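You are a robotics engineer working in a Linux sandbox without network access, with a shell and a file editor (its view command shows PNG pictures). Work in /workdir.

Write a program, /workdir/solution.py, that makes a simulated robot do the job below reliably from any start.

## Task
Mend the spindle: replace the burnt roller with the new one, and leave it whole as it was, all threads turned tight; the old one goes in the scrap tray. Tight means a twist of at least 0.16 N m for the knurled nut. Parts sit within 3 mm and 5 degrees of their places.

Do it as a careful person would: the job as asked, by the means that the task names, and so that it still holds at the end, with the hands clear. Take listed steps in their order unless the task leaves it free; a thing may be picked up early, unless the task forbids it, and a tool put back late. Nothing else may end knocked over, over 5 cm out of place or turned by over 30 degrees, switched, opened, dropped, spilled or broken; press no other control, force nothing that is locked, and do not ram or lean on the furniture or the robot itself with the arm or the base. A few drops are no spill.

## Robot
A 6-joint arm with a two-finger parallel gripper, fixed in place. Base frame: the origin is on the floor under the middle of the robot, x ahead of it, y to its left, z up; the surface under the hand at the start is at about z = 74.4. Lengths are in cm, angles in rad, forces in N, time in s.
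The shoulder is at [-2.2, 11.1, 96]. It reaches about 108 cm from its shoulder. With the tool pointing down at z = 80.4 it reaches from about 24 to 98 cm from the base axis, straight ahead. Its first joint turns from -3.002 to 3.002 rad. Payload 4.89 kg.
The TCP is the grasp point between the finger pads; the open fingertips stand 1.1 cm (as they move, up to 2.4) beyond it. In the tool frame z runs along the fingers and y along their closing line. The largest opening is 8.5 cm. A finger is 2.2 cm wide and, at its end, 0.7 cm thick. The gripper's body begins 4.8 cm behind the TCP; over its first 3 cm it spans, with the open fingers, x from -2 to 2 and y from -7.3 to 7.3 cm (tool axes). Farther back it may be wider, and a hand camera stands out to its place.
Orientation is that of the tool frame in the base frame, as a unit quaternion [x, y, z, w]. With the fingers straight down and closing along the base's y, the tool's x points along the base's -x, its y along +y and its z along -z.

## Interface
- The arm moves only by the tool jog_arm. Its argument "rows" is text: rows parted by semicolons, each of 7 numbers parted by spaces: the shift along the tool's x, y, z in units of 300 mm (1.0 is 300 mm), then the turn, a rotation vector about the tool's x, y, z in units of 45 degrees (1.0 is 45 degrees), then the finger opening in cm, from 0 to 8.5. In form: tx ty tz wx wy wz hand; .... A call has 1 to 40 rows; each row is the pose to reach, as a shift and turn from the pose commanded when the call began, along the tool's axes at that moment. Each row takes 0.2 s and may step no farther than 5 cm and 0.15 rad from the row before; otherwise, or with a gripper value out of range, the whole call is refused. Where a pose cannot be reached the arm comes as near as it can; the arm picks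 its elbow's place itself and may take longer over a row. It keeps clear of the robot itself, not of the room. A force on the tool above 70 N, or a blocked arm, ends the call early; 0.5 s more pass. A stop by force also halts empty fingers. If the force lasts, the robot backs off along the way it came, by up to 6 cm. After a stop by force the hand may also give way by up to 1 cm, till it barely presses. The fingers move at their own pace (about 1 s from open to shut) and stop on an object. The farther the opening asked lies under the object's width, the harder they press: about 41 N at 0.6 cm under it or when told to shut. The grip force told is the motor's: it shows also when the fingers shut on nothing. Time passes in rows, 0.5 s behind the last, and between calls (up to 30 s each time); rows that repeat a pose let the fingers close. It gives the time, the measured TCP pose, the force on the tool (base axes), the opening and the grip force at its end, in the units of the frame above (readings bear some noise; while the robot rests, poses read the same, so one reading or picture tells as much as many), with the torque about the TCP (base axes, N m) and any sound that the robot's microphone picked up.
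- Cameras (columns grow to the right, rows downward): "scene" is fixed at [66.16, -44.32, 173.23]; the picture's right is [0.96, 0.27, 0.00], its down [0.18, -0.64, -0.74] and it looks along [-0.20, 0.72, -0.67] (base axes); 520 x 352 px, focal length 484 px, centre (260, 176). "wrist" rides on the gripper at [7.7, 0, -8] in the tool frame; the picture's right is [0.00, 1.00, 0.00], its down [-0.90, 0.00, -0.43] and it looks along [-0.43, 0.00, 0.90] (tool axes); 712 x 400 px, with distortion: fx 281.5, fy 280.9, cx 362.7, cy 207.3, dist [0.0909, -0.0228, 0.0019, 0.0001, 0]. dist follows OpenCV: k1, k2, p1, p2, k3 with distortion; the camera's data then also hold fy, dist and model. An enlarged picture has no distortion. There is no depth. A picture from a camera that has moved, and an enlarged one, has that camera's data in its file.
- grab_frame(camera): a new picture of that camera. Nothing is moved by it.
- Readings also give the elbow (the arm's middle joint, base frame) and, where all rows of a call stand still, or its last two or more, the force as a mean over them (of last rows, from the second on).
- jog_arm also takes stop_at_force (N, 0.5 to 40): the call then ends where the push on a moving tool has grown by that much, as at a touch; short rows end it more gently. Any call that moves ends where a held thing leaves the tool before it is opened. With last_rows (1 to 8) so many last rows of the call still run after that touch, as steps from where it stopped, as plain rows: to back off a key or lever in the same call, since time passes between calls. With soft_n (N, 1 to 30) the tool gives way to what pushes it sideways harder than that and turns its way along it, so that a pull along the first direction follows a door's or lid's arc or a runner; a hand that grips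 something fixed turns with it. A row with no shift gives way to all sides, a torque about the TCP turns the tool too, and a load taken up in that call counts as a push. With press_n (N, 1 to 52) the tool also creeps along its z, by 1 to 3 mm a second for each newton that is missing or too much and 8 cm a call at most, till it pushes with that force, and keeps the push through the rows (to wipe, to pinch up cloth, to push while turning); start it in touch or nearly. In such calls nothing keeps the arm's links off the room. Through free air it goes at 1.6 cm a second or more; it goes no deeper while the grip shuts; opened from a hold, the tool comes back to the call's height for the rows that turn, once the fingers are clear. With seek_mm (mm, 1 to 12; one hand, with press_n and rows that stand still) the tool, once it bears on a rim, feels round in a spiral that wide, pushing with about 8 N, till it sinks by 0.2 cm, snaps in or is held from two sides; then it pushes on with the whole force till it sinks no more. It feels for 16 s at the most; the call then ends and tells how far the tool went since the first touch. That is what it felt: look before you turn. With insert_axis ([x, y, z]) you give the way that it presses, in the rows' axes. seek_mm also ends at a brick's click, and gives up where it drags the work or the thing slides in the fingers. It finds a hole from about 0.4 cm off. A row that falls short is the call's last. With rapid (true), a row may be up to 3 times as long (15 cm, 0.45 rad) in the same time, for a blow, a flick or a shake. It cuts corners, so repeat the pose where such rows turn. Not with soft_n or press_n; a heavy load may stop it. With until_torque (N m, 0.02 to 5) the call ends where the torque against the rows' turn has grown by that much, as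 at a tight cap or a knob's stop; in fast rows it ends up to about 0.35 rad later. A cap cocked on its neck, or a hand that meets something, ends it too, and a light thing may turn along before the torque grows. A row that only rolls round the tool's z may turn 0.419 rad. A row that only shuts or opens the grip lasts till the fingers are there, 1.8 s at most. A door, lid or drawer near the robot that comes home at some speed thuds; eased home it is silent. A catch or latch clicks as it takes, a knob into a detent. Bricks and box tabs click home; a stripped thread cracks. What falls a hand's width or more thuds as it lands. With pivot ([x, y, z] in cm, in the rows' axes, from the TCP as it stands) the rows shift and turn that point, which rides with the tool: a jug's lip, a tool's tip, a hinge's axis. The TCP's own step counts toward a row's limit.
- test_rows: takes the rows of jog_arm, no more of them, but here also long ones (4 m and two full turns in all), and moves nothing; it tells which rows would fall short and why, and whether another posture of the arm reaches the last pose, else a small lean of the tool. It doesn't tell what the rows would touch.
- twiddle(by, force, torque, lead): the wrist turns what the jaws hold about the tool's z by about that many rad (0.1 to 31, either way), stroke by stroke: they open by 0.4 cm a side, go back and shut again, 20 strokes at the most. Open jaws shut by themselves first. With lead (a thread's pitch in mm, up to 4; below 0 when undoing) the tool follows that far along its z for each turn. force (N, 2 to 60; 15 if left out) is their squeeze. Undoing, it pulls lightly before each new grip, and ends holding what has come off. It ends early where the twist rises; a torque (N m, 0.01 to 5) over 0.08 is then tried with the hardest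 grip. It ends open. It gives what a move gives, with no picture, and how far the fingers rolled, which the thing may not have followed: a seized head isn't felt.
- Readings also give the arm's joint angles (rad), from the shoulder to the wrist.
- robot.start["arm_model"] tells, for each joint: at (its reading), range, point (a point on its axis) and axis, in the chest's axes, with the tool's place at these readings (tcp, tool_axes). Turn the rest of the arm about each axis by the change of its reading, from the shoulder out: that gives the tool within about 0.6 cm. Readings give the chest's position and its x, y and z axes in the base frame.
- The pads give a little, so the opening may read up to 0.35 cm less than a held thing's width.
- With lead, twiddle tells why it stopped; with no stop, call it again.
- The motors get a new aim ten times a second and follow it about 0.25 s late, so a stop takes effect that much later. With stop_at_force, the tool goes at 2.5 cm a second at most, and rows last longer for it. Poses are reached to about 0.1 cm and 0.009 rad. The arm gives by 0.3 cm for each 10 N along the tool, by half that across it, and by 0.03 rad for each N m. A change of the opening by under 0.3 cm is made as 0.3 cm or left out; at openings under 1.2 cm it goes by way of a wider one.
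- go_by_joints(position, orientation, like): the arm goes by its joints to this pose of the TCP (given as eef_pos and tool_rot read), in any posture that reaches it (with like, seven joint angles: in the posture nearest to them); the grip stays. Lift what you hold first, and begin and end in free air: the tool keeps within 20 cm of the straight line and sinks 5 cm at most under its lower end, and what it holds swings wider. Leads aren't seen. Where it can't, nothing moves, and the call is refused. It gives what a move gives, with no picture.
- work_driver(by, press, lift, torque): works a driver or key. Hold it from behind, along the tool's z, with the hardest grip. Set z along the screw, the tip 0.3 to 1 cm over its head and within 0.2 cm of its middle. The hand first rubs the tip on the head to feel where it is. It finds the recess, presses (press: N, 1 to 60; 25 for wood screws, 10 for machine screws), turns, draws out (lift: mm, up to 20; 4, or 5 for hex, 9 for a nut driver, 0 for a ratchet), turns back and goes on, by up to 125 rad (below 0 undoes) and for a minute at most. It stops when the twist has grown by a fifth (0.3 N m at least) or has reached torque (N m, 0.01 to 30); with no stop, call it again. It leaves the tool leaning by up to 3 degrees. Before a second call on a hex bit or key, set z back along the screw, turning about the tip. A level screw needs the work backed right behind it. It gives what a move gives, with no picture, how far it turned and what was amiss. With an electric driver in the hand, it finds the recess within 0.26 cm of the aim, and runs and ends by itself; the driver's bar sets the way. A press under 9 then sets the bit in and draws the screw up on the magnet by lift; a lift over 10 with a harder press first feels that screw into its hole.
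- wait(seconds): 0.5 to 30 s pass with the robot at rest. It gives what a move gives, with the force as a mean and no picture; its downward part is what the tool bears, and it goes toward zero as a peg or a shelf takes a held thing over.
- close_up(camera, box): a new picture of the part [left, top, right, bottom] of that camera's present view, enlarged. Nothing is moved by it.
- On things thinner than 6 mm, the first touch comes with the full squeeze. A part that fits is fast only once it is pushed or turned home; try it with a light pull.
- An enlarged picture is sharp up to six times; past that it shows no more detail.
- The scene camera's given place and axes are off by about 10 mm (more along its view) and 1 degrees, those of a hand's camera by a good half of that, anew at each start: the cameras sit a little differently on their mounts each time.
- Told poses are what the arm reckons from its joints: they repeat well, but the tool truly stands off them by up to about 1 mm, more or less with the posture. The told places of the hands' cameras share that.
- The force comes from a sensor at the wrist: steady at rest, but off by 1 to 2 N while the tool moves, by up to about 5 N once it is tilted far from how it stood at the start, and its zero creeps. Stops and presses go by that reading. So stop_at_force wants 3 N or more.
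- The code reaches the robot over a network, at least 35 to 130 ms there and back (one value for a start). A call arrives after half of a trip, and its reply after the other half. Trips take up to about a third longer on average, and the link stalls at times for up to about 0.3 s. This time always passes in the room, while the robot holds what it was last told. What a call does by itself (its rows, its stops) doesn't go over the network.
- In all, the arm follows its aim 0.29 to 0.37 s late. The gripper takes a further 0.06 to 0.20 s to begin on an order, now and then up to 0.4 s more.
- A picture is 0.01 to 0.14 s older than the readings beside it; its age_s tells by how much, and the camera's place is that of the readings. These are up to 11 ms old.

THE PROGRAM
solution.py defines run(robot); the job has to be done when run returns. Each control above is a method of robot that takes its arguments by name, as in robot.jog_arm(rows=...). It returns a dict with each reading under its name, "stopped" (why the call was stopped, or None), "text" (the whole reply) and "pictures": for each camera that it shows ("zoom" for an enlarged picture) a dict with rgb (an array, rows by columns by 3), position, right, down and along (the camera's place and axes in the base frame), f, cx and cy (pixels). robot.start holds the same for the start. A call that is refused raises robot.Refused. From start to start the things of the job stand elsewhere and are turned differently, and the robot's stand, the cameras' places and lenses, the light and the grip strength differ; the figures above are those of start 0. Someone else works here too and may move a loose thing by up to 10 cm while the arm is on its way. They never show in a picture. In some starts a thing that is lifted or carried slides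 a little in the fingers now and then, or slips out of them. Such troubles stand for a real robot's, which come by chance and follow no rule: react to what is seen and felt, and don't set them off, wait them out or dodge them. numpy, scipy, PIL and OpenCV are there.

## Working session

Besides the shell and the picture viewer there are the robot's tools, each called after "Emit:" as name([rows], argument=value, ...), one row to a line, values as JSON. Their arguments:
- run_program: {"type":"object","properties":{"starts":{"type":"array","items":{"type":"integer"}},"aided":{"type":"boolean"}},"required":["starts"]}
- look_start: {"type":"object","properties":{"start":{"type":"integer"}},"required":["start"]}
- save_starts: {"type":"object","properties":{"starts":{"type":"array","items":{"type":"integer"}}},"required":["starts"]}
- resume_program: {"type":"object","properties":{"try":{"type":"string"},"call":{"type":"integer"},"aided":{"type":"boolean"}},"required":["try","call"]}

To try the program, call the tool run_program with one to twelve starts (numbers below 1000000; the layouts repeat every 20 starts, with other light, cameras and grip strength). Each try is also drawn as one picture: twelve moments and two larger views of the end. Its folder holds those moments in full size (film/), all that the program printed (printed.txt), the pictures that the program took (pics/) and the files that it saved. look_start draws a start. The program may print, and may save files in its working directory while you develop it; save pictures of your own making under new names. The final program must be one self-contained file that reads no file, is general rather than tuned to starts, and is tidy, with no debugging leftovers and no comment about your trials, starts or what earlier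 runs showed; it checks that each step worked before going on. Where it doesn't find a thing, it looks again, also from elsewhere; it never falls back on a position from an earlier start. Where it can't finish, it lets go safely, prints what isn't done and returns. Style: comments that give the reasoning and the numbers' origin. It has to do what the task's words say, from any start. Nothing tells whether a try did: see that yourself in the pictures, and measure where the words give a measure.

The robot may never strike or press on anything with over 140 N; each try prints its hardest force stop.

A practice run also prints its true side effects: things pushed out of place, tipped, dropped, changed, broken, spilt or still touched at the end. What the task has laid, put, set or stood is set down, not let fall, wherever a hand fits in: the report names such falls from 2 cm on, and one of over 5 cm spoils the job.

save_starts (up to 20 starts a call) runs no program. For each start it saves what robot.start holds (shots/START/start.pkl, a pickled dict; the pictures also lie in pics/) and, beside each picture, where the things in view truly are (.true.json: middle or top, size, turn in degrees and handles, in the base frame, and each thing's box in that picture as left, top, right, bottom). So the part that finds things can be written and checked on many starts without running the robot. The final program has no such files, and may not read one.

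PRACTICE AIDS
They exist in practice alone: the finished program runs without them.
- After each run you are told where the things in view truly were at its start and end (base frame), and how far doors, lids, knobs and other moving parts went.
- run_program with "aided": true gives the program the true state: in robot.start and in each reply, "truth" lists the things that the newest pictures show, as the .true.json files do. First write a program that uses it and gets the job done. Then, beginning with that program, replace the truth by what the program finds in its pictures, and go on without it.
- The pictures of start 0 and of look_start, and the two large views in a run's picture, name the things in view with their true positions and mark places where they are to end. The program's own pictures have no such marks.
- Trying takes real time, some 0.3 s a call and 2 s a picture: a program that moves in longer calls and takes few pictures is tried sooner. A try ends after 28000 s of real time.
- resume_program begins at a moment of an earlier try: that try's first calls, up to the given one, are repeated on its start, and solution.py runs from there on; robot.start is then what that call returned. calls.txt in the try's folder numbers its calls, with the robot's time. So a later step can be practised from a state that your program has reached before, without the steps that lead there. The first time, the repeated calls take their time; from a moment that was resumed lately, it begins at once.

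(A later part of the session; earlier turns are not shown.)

```bash
cd /workdir && ls && cat build.sh && wc -l src/*.py && cat src/a_head.py src/b_arm.py
```

```text
build.sh
cal009.pkl
dev.py
dev_break.py
dev_drop.py
dev_flip.py
dev_lay.py
e1.py
e2.py
e3.py
e4.py
e5.py
e6.py
e7.py
ed.py
final.py
h.py
h2.py
insp.pkl
lg.sh
lib0.py
lib1.py
mont.py
pics
pr.sh
rel.py
runs
shots
show.py
solution.py
src
src_014
start0
t1.py
t10.py
t11.py
t12.py
t13.py
t14.py
t15.py
t2.py
t3.py
t4.py
t5.py
t6.py
t7.py
t8.py
t9.py
v
vis0.py
#!/bin/bash
cd /workdir; cat src/[a-y]_*.py > final.py; cp final.py solution.py
for f in "$@"; do cat $f >> solution.py; done
python3 -c "import ast;ast.parse(open('/workdir/solution.py').read())"
  167 src/a_head.py
  175 src/b_arm.py
  412 src/c_vision.py
  249 src/d_bench.py
  440 src/e_job.py
 1443 total
"""Mend the roller spindle: swap the burnt roller for the new one.

Plan: find the spindle, calibrate the hand camera on the bore of its nut, undo the nut,
set the parts down on the bench one by one, lay the burnt roller in the scrap tray, build
the stack up again on the new roller and tighten the nut by the wrist's torque reading.
Sideways places come from the hand camera, heights from touch, and each step is checked
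by one of the two. Lengths are in cm, angles in rad, forces in N, torques in N m.
"""
from contextlib import suppress
from dataclasses import dataclass, replace
from functools import cached_property

import cv2
import numpy as np
from scipy.ndimage import gaussian_filter, map_coordinates, maximum_filter, uniform_filter1d
from scipy.optimize import least_squares
from scipy.spatial.transform import Rotation

UP = np.array([0.0, 0.0, 1.0])

# From the robot's description.
BENCH_GUESS = 74.4      # about 1 cm off; replaced by a touch before it matters
SHOULDER = np.array([6.0, 0.0, 96.0])   # where the first two joints' axes cross
PALM = 4.8              # the gripper's body begins this far behind the TCP
PAD_HALF = 1.1          # half a finger's width
WIDEST = 8.5
SQUEEZE = 0.8           # the jaws press with all their force from 0.6 under a thing's width on
WRIST_REACH = 2.85      # the last joint turns to 3.05 either way; 0.2 stays in hand
FELL_SHORT, LOST = 'out of reach', 'left the tool'      # words of its replies

# The spindle at full size. All of it comes some percent larger or smaller, except the
# 10 mm shaft, its M8 thread and the bores that fit them. The scale is gauged by touch.
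PLATE = (5.0, 6.4, 1.2)     # half depth, half width, top
LUGS = (1.2, 8.5, 0.7)
HOUSING = (3.4, 3.4, 4.5)
SEAT_RADIUS = 2.8           # the fixed flange under the roller
SHAFT_RADIUS = 0.5
PITCH = 0.125               # M8 coarse
# The leaflet is an A3 board (42 x 29.7) whose top is 26.5 high, so it leans back by 27 degrees.
BOARD_WIDTH, BOARD_TOP, BOARD_DEPTH, BOARD_LEAN = 42.0, 26.5, 19.3, np.radians(27)
TRAY_RIM, TRAY_FLOOR = 3.0, 0.35

# TCP heights over the bench. At HOVER the fingertips clear the spindle, at SURVEY the leaflet.
HOVER, LOOK, SURVEY = 20.0, 26.0, 33.0
CLEARANCE = 1.8         # kept in passing: a part may slide 1 in the fingers, and the arm cuts corners

TOUCH = 4.0             # twice what the force reading is off by while the tool moves
TIGHT = 0.25            # the 0.16 asked for, and half as much again for the reading's noise and drift
TRIES = 6               # for any one step


@dataclass(frozen=True)
class Part:
    """A ring of the stack, as it stands on the shaft."""
    name: str
    colour: str
    foot: float             # over the bench
    height: float
    radius: float           # of the top face, which is also where the fingers hold it
    bore: float = 0.585
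    bush: float = 0.0       # radius of a bearing bush that shows in both faces
    base: float = 0.0       # radius of its lowest quarter, if that differs; then it has a right way up
    ribbed: bool = False    # whether a knurl stripes its flank
    lean: float = 0.0       # of the hand that holds it on the shaft

    def scaled(self, scale):
        lengths = ('foot', 'height', 'radius', 'bush', 'base')
        return replace(self, **{key: getattr(self, key) * scale for key in lengths})

    @property
    def widest(self):
        return max(self.radius, self.base)

    @property
    def has_disc(self):
        return self.base > self.radius

    @property
    def drums(self):
        """Its cylinders, each as (radius, start, end), counted down from the top face."""
        if self.base:
            return [(self.radius, 0.0, 0.75 * self.height), (self.base, 0.75 * self.height, self.height)]
        return [(self.radius, 0.0, self.height)]

    def drop(self, axis):
        """How far its lowest point lies under the middle of its top face, when that faces along axis."""
        upness = np.clip(axis[..., 2], -1, 1)
        return np.max([depth * upness + radius * np.sqrt(1 - upness ** 2)
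                       for radius, *depths in self.drums for depth in depths], 0)


# An upright hand would meet the shaft's end with its palm before the fingers had a fair hold of a
# roller. At 25 degrees the shaft passes 3.2 beside the palm's middle, and the palm ends at 2.
PARTS = (
    Part('knurled nut', 'metal', 12.6, 1.8, 1.68, bore=0.49, base=1.05, ribbed=True),
    Part('toothed pulley', 'black', 11.0, 1.6, 1.92),
    Part('brass spacer', 'brass', 9.4, 1.6, 1.1),
    Part('guide flange', 'metal', 7.8, 1.6, 1.4, base=2.7),
    Part('burnt roller', 'brown', 5.0, 2.8, 2.5, bush=1.1, lean=0.44),
    Part('new roller', 'red', 5.0, 2.8, 2.5, bush=1.1, lean=0.44),
)
NUT, BURNT = PARTS[0].name, PARTS[4].name

# Ranges of (lightness, red over green, green over blue), see View.colours.
COLOURS = {
    'metal': ((-0.7, 3.0), (-0.2, 0.2), (-0.2, 0.25)),
    'black': ((-3.0, -0.15), (-0.2, 0.2), (-0.2, 0.25)),
    'brass': ((-3.0, 3.0), (-0.1, 0.5), (0.25, 3.0)),
    'brown': ((-3.0, 0.4), (0.15, 0.55), (-0.1, 0.5)),
    'red': ((-3.0, 3.0), (0.55, 3.0), (-0.3, 0.9)),
}
GRAIN = 0.04            # a slope of View.tone, from cell to cell, that the cameras' grain stays under


class Unfinished(Exception):
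    """A step can't be done."""


class Dropped(Exception):
    """The part has left the fingers."""


def at(place, z):
    return np.array([place[0], place[1], z], float)


def heading(yaw):
    return np.array([np.cos(yaw), np.sin(yaw), 0.0])


def nearest_angle(angle, to):
    return to + (angle - to + np.pi) % (2 * np.pi) - np.pi


def unit(vectors):
    return vectors / (np.linalg.norm(vectors, axis=-1, keepdims=True) + 1e-12)


def apart(a, b):
    """Distance as seen from above."""
    return np.linalg.norm(np.asarray(a)[..., :2] - np.asarray(b)[..., :2], axis=-1)


def level_grid(centre, half, step):
    """A level square of points round centre: rows run along y, columns along x."""
    ticks = np.arange(-round(half / step), round(half / step) + 1) * step
    x, y = np.meshgrid(ticks, ticks)
    return centre + np.stack([x, y, np.zeros_like(x)], -1)


def rectangle(centre, yaw, half_length, half_width, count=1):
    """Points along a level rectangle's outline, count to a side."""
    signs = np.array([(1, 1), (-1, 1), (-1, -1), (1, -1)])
    corners = centre + signs @ np.array([half_length * heading(yaw), half_width * heading(yaw + np.pi / 2)])
    return np.linspace(corners, np.roll(corners, -1, 0), count, endpoint=False).reshape(-1, 3)


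def within(place, centre, yaw, half_length, half_width):
    along, across, _ = abs(Rotation.from_euler('z', -yaw).apply(place - centre))
    return along < half_length and across < half_width


def circle(count):
    angles = np.arange(count) * 2 * np.pi / count
    return np.stack([np.cos(angles), np.sin(angles), np.zeros(count)], -1)


# ---------------------------------------------------------------------------- the arm

def fingertip(opening):
    """How far the tips stand beyond the TCP. They swing on 5.7 cm links: 1.1 open, 2.4 shut."""
    def reach(width):
        return np.sqrt(5.7 ** 2 - (width / 2 - 0.5) ** 2)
    return 1.1 + 1.3 * (reach(opening) - reach(WIDEST)) / (5.7 - reach(WIDEST))


def attitude(yaw, lean=0.0):
    """Fingers down, the hand camera looking toward heading(yaw). A lean above 0 raises the camera's side."""
    return Rotation.from_euler('ZY', [yaw, np.pi + lean])


def spread(poses, step):
    """The way through these poses (x, y, z, yaw, lean), at most step cm and 0.14 rad to a row."""
    legs = []
    for start, end in zip(np.array(poses), np.array(poses)[1:]):
        count = 1 + int(max(np.linalg.norm((end - start)[:3]) / step, np.linalg.norm((end - start)[3:]) / 0.14))
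        legs.append(np.linspace(start, end, count + 1)[1:])
    return np.concatenate(legs)


def rows_for(step):
    """How many of jog_arm's rows, of 5 cm and 0.15 rad at most, a step (shift, rotation vector) takes."""
    return max(np.linalg.norm(step[:3]) / 4.9, np.linalg.norm(step[3:]) / 0.149)


def wrist_joints(place, turn):
    """The three joints of the wrist, and a point on the forearm. By the arm's model the last joint lies
    24.2 up the tool, in a plane that passes 13.4 off the shoulder's axis; the next is 10 toward the robot,
    and the forearm ends 12.7 to the right of that."""
    last = place - turn.apply([0, 0, 24.2])
    x, y, _ = last - SHOULDER
    bearing = np.arctan2(y, x) - np.arcsin(min(13.4 / np.hypot(x, y), 1))
    left = heading(bearing + np.pi / 2)
    middle = last + 10 * unit(np.cross(left, turn.apply(UP)))
    return np.array([last, middle, middle - 12.7 * left, middle - 12.7 * left - 11 * heading(bearing) + 4 * UP])


def too_far(place, turn):
    """Upper arm and forearm are 81.7 long together; 0.7 of that stays in hand."""
    return np.linalg.norm(wrist_joints(place, turn)[2] - SHOULDER) > 81.0


def room_for_hand(points, floor, place, turn, opening):
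    """The least distance of the hand and wrist, at this pose, from the points and from the floor
    (which the pads may touch). Below 0 they clash."""
    tip, jaw = fingertip(opening), opening / 2
    boxes = np.array([
        [(-PAD_HALF, -jaw - 0.8, tip - 1.5), (PAD_HALF, jaw + 0.8, tip)],       # tips
        [(-PAD_HALF, -jaw - 1.5, tip - 4), (PAD_HALF, jaw + 1.5, tip - 1.5)],   # pads
        [(-2.0, -jaw - 3.1, -7.8), (2.0, jaw + 3.1, tip - 4)],                  # finger links
        [(-2.0, -6.4, -7.8), (2.0, 6.4, -PALM)],                                # knuckles
        [(-5.0, -6.4, -24.0), (5.0, 6.4, -7.8)],                                # body
        [(0.0, -2.5, -12.5), (9.7, 2.5, -7.1)],                                 # camera, which is tilted
        [(0.0, -2.5, -12.5), (11.2, 2.5, -9.3)],
    ])
    local = turn.inv().apply(points - place)[:, None]
    outside = np.maximum(boxes[:, 0] - local, local - boxes[:, 1])
    from_boxes = np.linalg.norm(np.maximum(outside, 0), axis=-1) + np.minimum(outside.max(-1), 0)
    boxes_high = place[2] + (boxes[2:] * turn.inv().apply(UP)).min(1).sum(1)
    balls = wrist_joints(place, turn)
    from_balls = np.r_[np.linalg.norm(points[:, None] - balls, axis=-1).min(0), balls[:, 2] - floor] - 7.0
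    return min(from_boxes.min(), boxes_high.min() - floor, from_balls.min())


class Arm:
    """Moves in base coordinates, on top of jog_arm's rows, which count from the commanded pose."""

    def __init__(self, robot):
        self.robot = robot
        self.opening, self.lean, self.holding = WIDEST, 0.0, False
        self.read(robot.start)
        self.aim_here()

    def read(self, reply):
        self.place = np.array(reply['eef_pos'], float)
        self.turn = Rotation.from_quat(reply['tool_rot'])
        self.twist = reply['wrist_torque'][2]
        self.width = reply['grip_width']
        self.joints = reply['joint angles']

    def aim_here(self):
        """The robot doesn't tell its commanded pose, so that is reckoned along from here."""
        self.aim, self.aim_turn = self.place, self.turn
        side = self.turn.apply([0, 1, 0])
        # The yaw isn't wrapped, so that it also tells how far the wrist is wound up.
        self.yaw = nearest_angle(np.arctan2(-side[0], side[1]), self.joints[0] - self.joints[-1])

    @property
    def pose(self):
        return np.r_[self.aim, self.yaw, self.lean]

    def trim(self):
        """In free air, draws the reckoning toward the reading. Only part way: friction scatters that by 0.05."""
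        self.aim = self.aim + 0.4 * (self.place - self.aim)
        self.aim_turn = self.aim_turn * Rotation.from_rotvec(0.2 * (self.aim_turn.inv() * self.turn).as_rotvec())

    def rows(self, steps):
        """Steps (shift, rotation vector) in the tool's axes, as jog_arm's text."""
        scaled = np.array(steps) / np.repeat([30, np.pi / 4], 3)
        return ';'.join(' '.join(f'{value:.6f}' for value in (*row, self.opening)) for row in scaled)

    def step_to(self, pose):
        back = self.aim_turn.inv()
        return np.r_[back.apply(pose[:3] - self.aim), (back * attitude(*pose[3:])).as_rotvec()]

    def reaches(self, place, yaw, lean):
        text = self.robot.test_rows(rows=self.rows([self.step_to(np.r_[place, yaw, lean])]))['text']
        return 'fall short' not in text

    def jog(self, steps, **options):
        """Runs such steps, one to a row. Returns why they were stopped, or None."""
        reply = self.robot.jog_arm(rows=self.rows(steps), **options)
        self.read(reply)
        stopped = reply['stopped'] or (FELL_SHORT if FELL_SHORT in reply['text'] else None)
        way = self.aim_turn.apply(steps[-1][:3])
        if not stopped:
            self.aim, self.aim_turn = self.aim + way, self.aim_turn * Rotation.from_rotvec(steps[-1][3:])
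        elif "row's line" in stopped:
            self.aim = self.aim + unit(way) * ((self.place - self.aim) @ unit(way))
        else:
            self.aim_here()
        # A held part keeps the jaws SQUEEZE wider than asked, less what the pads give.
        if self.holding and (self.width < self.opening + 0.2 or LOST in (stopped or '')):
            self.holding = False
            raise Dropped()
        return stopped

    def follow(self, way, guard=None):
        """Goes through poses, one to a row. With guard, it stops at that push and returns True."""
        # A call takes 40 rows, and a rotation vector serves for less than half a turn.
        for leg in np.array_split(way, 1 + int(max(len(way) / 31, np.ptp(way[:, 3:], axis=0).sum() / 2.5))):
            self.yaw, self.lean = leg[-1, 3:]
            steps = [self.step_to(pose) for pose in leg]
            # After a stop, the first pose may be farther off than one row goes.
            steps[:1] = np.linspace(0, steps[0], 2 + int(rows_for(steps[0])))[1:]
            stopped = self.jog(steps, **({'stop_at_force': guard} if guard else {}))
            if stopped and LOST in stopped:     # it had only clung to the open fingers
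                return self.follow(way[np.argmin([rows_for(self.step_to(pose)) for pose in way]):], guard)
            if stopped and not guard:
                raise Unfinished(f'the arm was stopped: {stopped}')
            if stopped:
                return True
        return False

    def move(self, place, step=4.0, rest=0, guard=None):
        """Goes straight to a place, step cm a row, and stands still there for so many rows."""
        goal = np.r_[place, self.yaw, self.lean]
        return self.follow(spread([self.pose] + [goal] * (1 + rest), step), guard)

    def rise(self, by, **how):
        return self.move(self.aim + by * UP, **how)

    def spin(self, by, pitch=0.0, rate=0.4, **options):
        """Rolls the upright hand, anticlockwise from above, along a right-hand thread of that pitch."""
        self.yaw += by
        angles = np.linspace(0, -by, 2 + int(abs(by) / rate))[1:]
        return self.jog(np.outer(angles, [0, 0, pitch / (2 * np.pi), 0, 0, 1]), **options)

    def open(self, opening):
        self.holding = False
        if min(opening, WIDEST) != self.opening:
            self.opening = min(opening, WIDEST)
            self.jog(np.zeros((1, 6)))

    def close_on(self, width):
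        """Grips, and tells whether the jaws met something of about that width."""
        self.opening = width - SQUEEZE
        self.jog(np.zeros((2, 6)))
        self.holding = abs(self.width - width) < 0.4
        return self.holding
```

```bash
cd /workdir && cat src/e_job.py
```

```text
# ---------------------------------------------------------------------------- the job

class Hold:
    """A way to grip a part whose top faces along axis: across it, or by its two faces.
    A shift sets the pads off its middle, away from something that it lies against."""

    def __init__(self, part, axis, yaw, lean, shift=0.0, by_faces=False):
        self.part, self.yaw, self.lean, self.shift = part, yaw, lean, shift
        self.upright = upright = axis[2] == 1
        radius, start, end = part.drums[0] if upright else max(part.drums)
        middle = (start + end) / 2
        self.width = end - start if by_faces else 2 * radius
        self.gap = self.width + 1.5
        # The pads go as far past the drum's middle as leaves 0.3 under their lowest corner. In a leaning
        # hand that middle lies toward this corner, which lets them go deeper.
        free = (middle if upright else part.drop(axis) - middle * axis[2]) - 0.3
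        aside = 0.7 * np.sin(lean) + shift
        depth = min((free - (PAD_HALF - abs(aside)) * abs(np.sin(lean))) / np.cos(lean), 1.0)
        self.axis = in_hand = attitude(yaw, lean).inv().apply(axis)
        self.hang = np.array([-aside, 0, fingertip(self.width) - depth]) + middle * in_hand     # TCP to top face
        # Leaning the hand turns the part toward upright; it settles by itself from what tilt is left.
        # The camera reaches the bench at a lean of about -0.9 and the gripper's body at 1.2, or a
        # little later with a wide disc on edge under the fingers.
        tilt = np.arctan2(axis @ heading(yaw), axis[2])
        if tilt > (2.5 if part.base else 1.2):
            tilt -= 2 * np.pi if part.base else np.pi
        self.end_lean = lean if upright or by_faces else np.clip(lean - tilt, -0.75, 1.25 if part.has_disc else 1.1)
        end_axis = UP if upright else attitude(yaw, self.end_lean).apply(in_hand)
        self.drop = part.drop(end_axis)
        end_tilt = np.arccos(np.clip(end_axis[2] if part.base else abs(end_axis[2]), -1, 1))
        self.tilt_left = end_tilt * (end_tilt > (1.25 if part.has_disc else 0.8))   # 0.1 short of where it topples
        self.fit_for_shaft = upright and lean == part.lean and not shift

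    def place(self, top):
        """The TCP's place for taking the part up."""
        return top - attitude(self.yaw, self.lean).apply(self.hang)

    def carrying(self, place, z, yaw):
        """The TCP's place that brings the part's lowest point to the height z over place."""
        return at(place, z + self.drop) - attitude(yaw, self.end_lean).apply(self.hang)

    def lowest(self, place, turn, points, bench):
        """The lowest TCP height over place at which the part clears the points, and also the tray
        or any other part, as those may have been moved."""
        hang = turn.apply(self.hang)
        below = points[apart(points, place + hang) < self.part.widest + 2.5, 2].max(initial=bench + TRAY_RIM)
        return below + CLEARANCE + self.part.drop(turn.apply(self.axis)) - hang[2]

    def cost(self, failed):
        """What speaks against it: a second grip that it makes needful, an awkward hand, like holds that failed."""
        alike = sum(abs(self.yaw - other.yaw) + abs(self.lean - other.lean) + abs(self.shift - other.shift) < 0.4
                    for other in failed)
        return 2 * (not self.fit_for_shaft) + 1.5 * self.tilt_left + abs(self.lean) + abs(self.shift) + 5 * alike


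def yaws_at(place):
    """Yaws all round, as far as the wrist turns there."""
    return np.arctan2(place[1], place[0]) + np.arange(-2.6, 2.3, 0.13)


def holds_for(part, top, axis):
    styles = [(0.0, 0.0), (0.0, 0.7), (0.0, -0.7), (0.44, 0.0)]     # lean, shift
    if axis[2] < 1:
        styles += [(-0.44, 0.0), (-0.75, 0.0)]
    if abs(axis[2]) == 1:
        return [Hold(part, axis, yaw, *style) for yaw in yaws_at(top) for style in styles]
    middle = yaws_at(top).mean()
    yaws = nearest_angle(np.arctan2(axis[1], axis[0]) + np.arange(4) * np.pi / 2, middle)
    return [Hold(part, axis, yaw, *style, by_faces=quarter % 2) for quarter, yaw in enumerate(yaws) for style in styles
            if abs(yaw - middle) < 2.7 and (quarter % 2 == 0 or abs(axis[2]) < 0.35)]


class Job(Bench):
    """The repair itself."""

    def __init__(self, robot):
        super().__init__(robot)
        self.hold = None    # the latest grip
        self.shaft_top = None
        self.to_do = ['take the burnt roller off', 'fit the new roller', 'put the other rings back',
                      'tighten the nut', 'leave the burnt roller in the scrap tray']

    def mend(self):
        self.survey()
        self.measure()
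        self.find(self.parts[-1])   # nothing is taken apart unless the spare and the tray are there
        self.find_tray()
        self.take_off(self.parts[0])
        self.gauge_shaft()
        nut, *rings, burnt, new = self.parts
        for part in (*rings, burnt):
            self.take_off(part)
        self.to_do.pop(0)
        for group in ([new], rings[::-1], [nut]):
            for part in group:
                self.put_on(part)
            self.to_do.pop(0)
        self.check_scrap(burnt)
        self.to_do.pop(0)

    def gauge_shaft(self):
        """With the nut off, the pulley's top gives the exact scale, and the shaft's end can be felt."""
        top = self.on_shaft(self.parts[1])
        self.shaft_top = top and self.feel(self.axis, top + 3, top + 0.5, opening=0.0)
        if self.shaft_top is None:
            raise Unfinished("the pulley or the shaft's end can't be felt")
        self.rescale((top - self.z) / (PARTS[1].foot + PARTS[1].height))

    def on_shaft(self, part):
        """The height of the part's top face if it is uppermost on the shaft, or None."""
        return self.feel(self.axis, self.z + 14.4 * self.scale + 2, self.z + part.foot + part.height - 0.4)

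    # -- holding

    def choose(self, part, options):
        """The best of (cost, place, yaw, lean, opening) that the arm reaches: its index, and its room.
        Room up to 0.6 outweighs any cost; more is merely nice."""
        at_spindle = apart(options[0][1], self.axis) < 2
        points = self.obstacles(part, at_spindle)
        rooms = np.array([room_for_hand(points, self.z, place, attitude(yaw, lean), opening)
                          for _, place, yaw, lean, opening in options])
        handiest = self.yaw if at_spindle else self.arm.yaw     # the axis was measured with the hand at self.yaw
        costs = [cost + 0.2 * abs(yaw - handiest) for cost, _, yaw, _, _ in options]
        for index in np.argsort(costs - 10 * np.minimum(rooms, 0.6) - np.minimum(rooms, 1.5)):
            _, place, yaw, lean, _ = options[index]
            if rooms[index] < -1.0:
                break
            if not too_far(place + 6 * UP, attitude(yaw, lean)) and self.arm.reaches(place, yaw, lean):
                return index, rooms[index]
        raise Unfinished(f'there is no room for the hand at the {part.name}')

    def approach(self, holds, top, failed=()):
        """Takes the hand to over a part, turned for the best of these holds, and returns that."""
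        index, room = self.choose(holds[0].part, [(hold.cost(failed), hold.place(top), hold.yaw, hold.lean, hold.gap)
                                                  for hold in holds])
        hold = holds[index]
        hold.gap -= np.clip(0.6 - 2 * room, 0, 0.9)     # in a tight spot the jaws open less
        self.travel(hold.place(top), hold.yaw, hold.lean)
        self.arm.open(hold.gap)
        return hold

    def sight(self, part, top, reach):
        bore = measure_bore(self.camera.close_up(top, part.widest + reach), part, top, reach)
        return bore[0] if bore else None

    def grip(self, hold, top):
        """Lowers the open hand round a part and grips it. Tells whether it is held."""
        arm, place, self.hold = self.arm, hold.place(top), hold
        blocked = arm.move(place + hold.part.height * UP, step=0.5, guard=TOUCH + 2)
        if not blocked:
            arm.trim()
            arm.move(place, step=0.4, guard=TOUCH + 2)
        if arm.place[2] < place[2] + 0.4 and arm.close_on(hold.width):
            hold.hang = arm.turn.inv().apply(top - arm.place) * (1, 0, 1)   # the jaws centre it between them
            return True
        arm.open(hold.gap)
        return False

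    def pick(self, part, fallen):
        """Takes a loose part up. It may be moved meanwhile, so it is looked at again from close by."""
        arm, failed = self.arm, []
        for attempt in range(TRIES):
            top, axis = self.find(part, closely=fallen or attempt > 0)
            hold = self.approach(holds_for(part, top, axis), top, failed)
            arm.move(hold.place(top) + 5 * UP, step=2, rest=1)  # still higher than the tray's rim or any part
            if hold.fit_for_shaft:
                seen = self.sight(part, top, 1.5)
                if seen is None and attempt < 2:
                    continue
                top = top if seen is None else seen
            if not self.grip(hold, top):
                failed.append(hold)
                continue
            if hold.fit_for_shaft:      # the jaws may have nudged it
                seen = self.sight(part, top, 0.8)
                hold.fit_for_shaft = seen is not None and apart(seen, top) < 0.3
                hold.hang = arm.turn.inv().apply((top if seen is None else seen) - arm.place)
            return
        raise Unfinished(f"the {part.name} can't be picked up")

    def carrying(self, place, z):
        return self.hold.carrying(place, z, self.arm.yaw)

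    def foot_height(self):
        return (self.arm.place + self.arm.turn.apply(self.hold.hang))[2] - self.hold.drop

    def carry_over(self, place, z):
        """Carries the held part to over place, with the hand turned to have room when it stands at z."""
        hold, yaws = self.hold, yaws_at(place)
        index, _ = self.choose(hold.part, [(0, hold.carrying(place, z, yaw), yaw, hold.end_lean, hold.gap)
                                           for yaw in yaws])
        self.travel(hold.carrying(place, z, yaws[index]), yaws[index], hold.end_lean, hold=hold)

    def check_hold(self):
        """Looks whether an upright part has slid down in the fingers, and allows for that.
        Tells whether it still sits well enough to go on."""
        arm, part = self.arm, self.hold.part
        top = arm.place + arm.turn.apply(self.hold.hang)
        view = self.camera.close_up(top, part.widest + 1.0)
        for guess in (0.0, 0.5, 1.0):
            bore = measure_bore(view, part, top - guess * UP, 0.5)
            if bore:
                sight = view.slide(bore[0], top[2] - np.arange(0, 1.6, 0.01)[:, None])
                slid = sight[apart(sight, top).argmin()]
                now = slid if slid[2] < top[2] - 0.15 else sight[0]     # less may as well be a sideways shift
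                self.hold.hang = arm.turn.inv().apply(now - arm.place)
                return bool(apart(now, top) < 0.15)
        return False

    def set_down(self, place, floor):
        """Lowers the held part until it stands, and lets go. Tells whether it did."""
        arm, hold = self.arm, self.hold
        landed = (arm.move(self.carrying(place, floor + 1.2), step=0.4, guard=TOUCH)
                  or arm.move(self.carrying(place, floor - 0.8), step=0.15, guard=TOUCH))
        if hold.lean != hold.end_lean:      # it may pivot in the fingers, or they may land first
            landed = self.foot_height() < floor + 2
        elif landed and self.foot_height() > floor + 0.9:   # either it has slid, or something is in the way
            self.check_hold()
            landed = self.foot_height() < floor + 0.9
        if landed:
            arm.open(hold.width + 1.5)
            self.loose[hold.part.name] = at(place, floor + hold.part.height)
        return bool(landed)

    def put_aside(self, spot=None):
        """Stands the held part on the bench, or in the tray if it is the burnt roller, held upright.
        A spot that was looked out beforehand saves carrying it up to a lookout."""
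        hold = self.hold
        for attempt in range(TRIES):
            if hold.part.name == BURNT and hold.upright:
                place = self.find_tray() if attempt else self.tray[0]
            else:
                place = self.bare_spot() if attempt or spot is None else spot
            self.carry_over(place, self.floor_at(place))
            if self.set_down(place, self.floor_at(place)):
                return
        raise Unfinished(f"the {hold.part.name} can't be set down")

    def after_drop(self, part):
        """Lets a fallen part come to rest. The search for it will begin under the hand."""
        self.loose[part.name] = at(self.arm.place, self.z + part.height)
        self.robot.wait(seconds=2)
        self.arm.open(self.hold.gap)

    # -- taking apart

    def take_off(self, part):
        for _ in range(TRIES):
            try:
                spot = self.bare_spot()
                if part.name == BURNT:
                    self.find_tray()
                top = self.on_shaft(part)
                if top is None:
                    self.pick(part, fallen=True)
                elif not self.lift_off(part, top):
                    continue
                self.put_aside(spot)
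                if self.hold.upright:
                    return
            except Dropped:
                self.after_drop(part)
        raise Unfinished(f"the {part.name} doesn't come off")

    def lift_off(self, part, top):
        """Draws the uppermost part off the shaft. Tells whether it is in the hand."""
        arm, top = self.arm, at(self.axis, top)
        hold = self.approach([Hold(part, UP, yaw, part.lean) for yaw in yaws_at(top)], top)
        arm.move(hold.place(top) + part.height * UP, step=1.5)
        if not self.grip(hold, top):
            return False
        if part.name == NUT:
            self.unscrew()
        # A ring that binds is let go and gripped anew, not forced.
        if arm.move(self.carrying(self.axis, self.z + 12.6 * self.scale + 2.5), step=0.5, guard=20):
            arm.open(hold.gap)
            return False
        self.loose[part.name] = at(self.axis, self.z)
        return True

    def regrip_nut(self, wrist):
        """Lets the nut go, winds the wrist to that angle and grips again."""
        arm = self.arm
        arm.open(self.hold.width + 1.0)
        arm.spin(arm.joints[-1] - wrist)
        if not arm.close_on(self.hold.width):
            raise Dropped()

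    def nut_is_free(self):
        """A light pull tells whether the thread holds the nut. If it does, the hand goes back."""
        start = self.arm.aim
        if self.arm.rise(0.6, step=0.12, guard=TOUCH):
            self.arm.move(start)
            return False
        return True

    def unscrew(self):
        for _ in range(18):     # 18 strokes of 0.9 turns undo 2 cm, more than the nut is high
            self.regrip_nut(WRIST_REACH)
            self.arm.spin(2 * WRIST_REACH, PITCH)
            if self.nut_is_free():
                return
        self.arm.open(self.hold.width + 1.0)
        raise Unfinished("the nut doesn't come undone")

    # -- putting together

    def put_on(self, part):
        """Fits a part, and feels that it sits at its height: the job allows 0.3."""
        top = None
        for attempt in range(TRIES + 2):
            try:
                spot = self.bare_spot() if attempt else None
                if top is None:
                    self.pick(part, fallen=attempt > 0)
                    if not (self.hold.fit_for_shaft and self.fit()):
                        self.put_aside(spot)    # where it can be gripped better
                        continue
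                elif self.lift_off(part, top):      # it has stuck on the way down
                    self.put_aside(spot)
            except Dropped:
                self.after_drop(part)
            top = self.on_shaft(part)
            if top is not None and top < self.z + part.foot + part.height + 0.2:
                del self.loose[part.name]
                return
        raise Unfinished(f"the {part.name} doesn't go on")

    def fit(self):
        """Puts the held part on the shaft and lets go; or tells that it failed, with the part lifted clear."""
        arm, part = self.arm, self.hold.part
        self.carry_over(self.axis, self.z + part.foot)
        arm.move(self.carrying(self.axis, self.shaft_top + 1.8), step=1, rest=1)
        arm.trim()
        if not self.check_hold():
            return False
        if not self.lower_over_shaft(self.thread_takes if part.name == NUT else self.past_shoulder):
            arm.move(self.carrying(self.axis, self.shaft_top + CLEARANCE), step=0.5, guard=20)
            return False
        if part.name == NUT:
            self.screw_home()
        arm.open(self.hold.width + 1.5)
        return True

    def lower_over_shaft(self, is_on):
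        """Lowers the part as far as it goes, until is_on says so. The bores have under 0.1 of play:
        where it catches, it is lifted off and tried a little to the side, since dragging would tilt it."""
        arm, seat = self.arm, self.z + self.hold.part.foot
        middle, lowest = self.axis, None
        offsets = np.r_[[0 * UP], 0.08 * circle(6), 0.16 * circle(9), 0.26 * circle(12)]
        count = 0
        while count < len(offsets):
            place = middle + offsets[count]
            arm.move(self.carrying(place, min(self.foot_height() + 0.3, self.shaft_top + 1.3)), step=0.3)
            if arm.move(self.carrying(place, seat - 0.5), step=0.2, guard=TOUCH) and is_on():
                return True
            if lowest is None or self.foot_height() < lowest - 0.5:     # past the shaft's end: search on from here
                middle, lowest, count = place, self.foot_height(), 0
            count += 1
        return False

    def past_shoulder(self):
        """Whether a ring is past the step where the thread ends, which lies just under the nut."""
        return self.foot_height() < self.z + self.parts[0].foot - 0.5

    def thread_takes(self):
        """Turns the nut under a light push, and tells whether the thread then holds it."""
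        arm = self.arm
        arm.rise(-0.1)      # about 3 N
        arm.spin(arm.joints[-1] - WRIST_REACH, PITCH, until_torque=0.12)
        if self.nut_is_free():
            arm.spin(arm.joints[-1] + WRIST_REACH)
            return False
        return True

    def screw_home(self):
        """Runs the nut down its thread and tightens it."""
        for _ in range(18):
            self.regrip_nut(-WRIST_REACH)
            # Slowly over the last turns, as a stop comes 0.3 s late.
            rate = 0.4 if self.foot_height() > self.z + self.hold.part.foot + 0.35 else 0.15
            if self.arm.spin(-2 * WRIST_REACH, PITCH, rate, until_torque=0.12) and self.tighten():
                return
        self.arm.open(self.hold.width + 1.0)
        raise Unfinished("the nut doesn't get tight")

    def steady_twist(self):
        readings = []
        for _ in range(4):
            self.arm.spin(0.0)
            readings.append(self.arm.twist)
        return np.mean(readings)

    def tighten(self):
        """Turns the nut on in small steps until the twist is TIGHT. Tells whether it got there."""
        arm = self.arm
        arm.open(self.hold.width + 1.0)
        arm.spin(arm.joints[-1] + 1.0)
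        zero = self.steady_twist()
        self.regrip_nut(-1.0)
        for _ in range(40):
            arm.spin(-0.03)
            if arm.twist - zero > TIGHT and self.steady_twist() - zero > TIGHT:
                return True
        return False

    # -- finishing

    def check_scrap(self, burnt):
        for _ in range(TRIES):
            self.find_tray()
            if self.in_tray(self.find(burnt)[0]):
                return
            try:
                spot = self.bare_spot()
                self.pick(burnt, fallen=True)
                self.put_aside(spot)
            except Dropped:
                self.after_drop(burnt)
        raise Unfinished("the burnt roller doesn't stay in the tray")

    def withdraw(self):
        """Leaves the hand empty and high over the bench."""
        arm = self.arm
        with suppress(Dropped):
            if arm.holding:
                arm.move(at(arm.aim, self.z), step=0.4, guard=TOUCH)
                arm.open(self.hold.width + 1.5)
        arm.move(at(arm.aim, max(arm.aim[2], self.z + SURVEY)), step=3)


def run(robot):
    job = Job(robot)
    try:
        job.mend()
        print('The spindle is mended, its nut is tight, and the burnt roller is in the scrap tray.')
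    except (Unfinished, robot.Refused) as trouble:
        print(f'Stopped, as {trouble}. Not done: {"; ".join(job.to_do)}.')
    with suppress(Unfinished, robot.Refused):
        job.withdraw()
```

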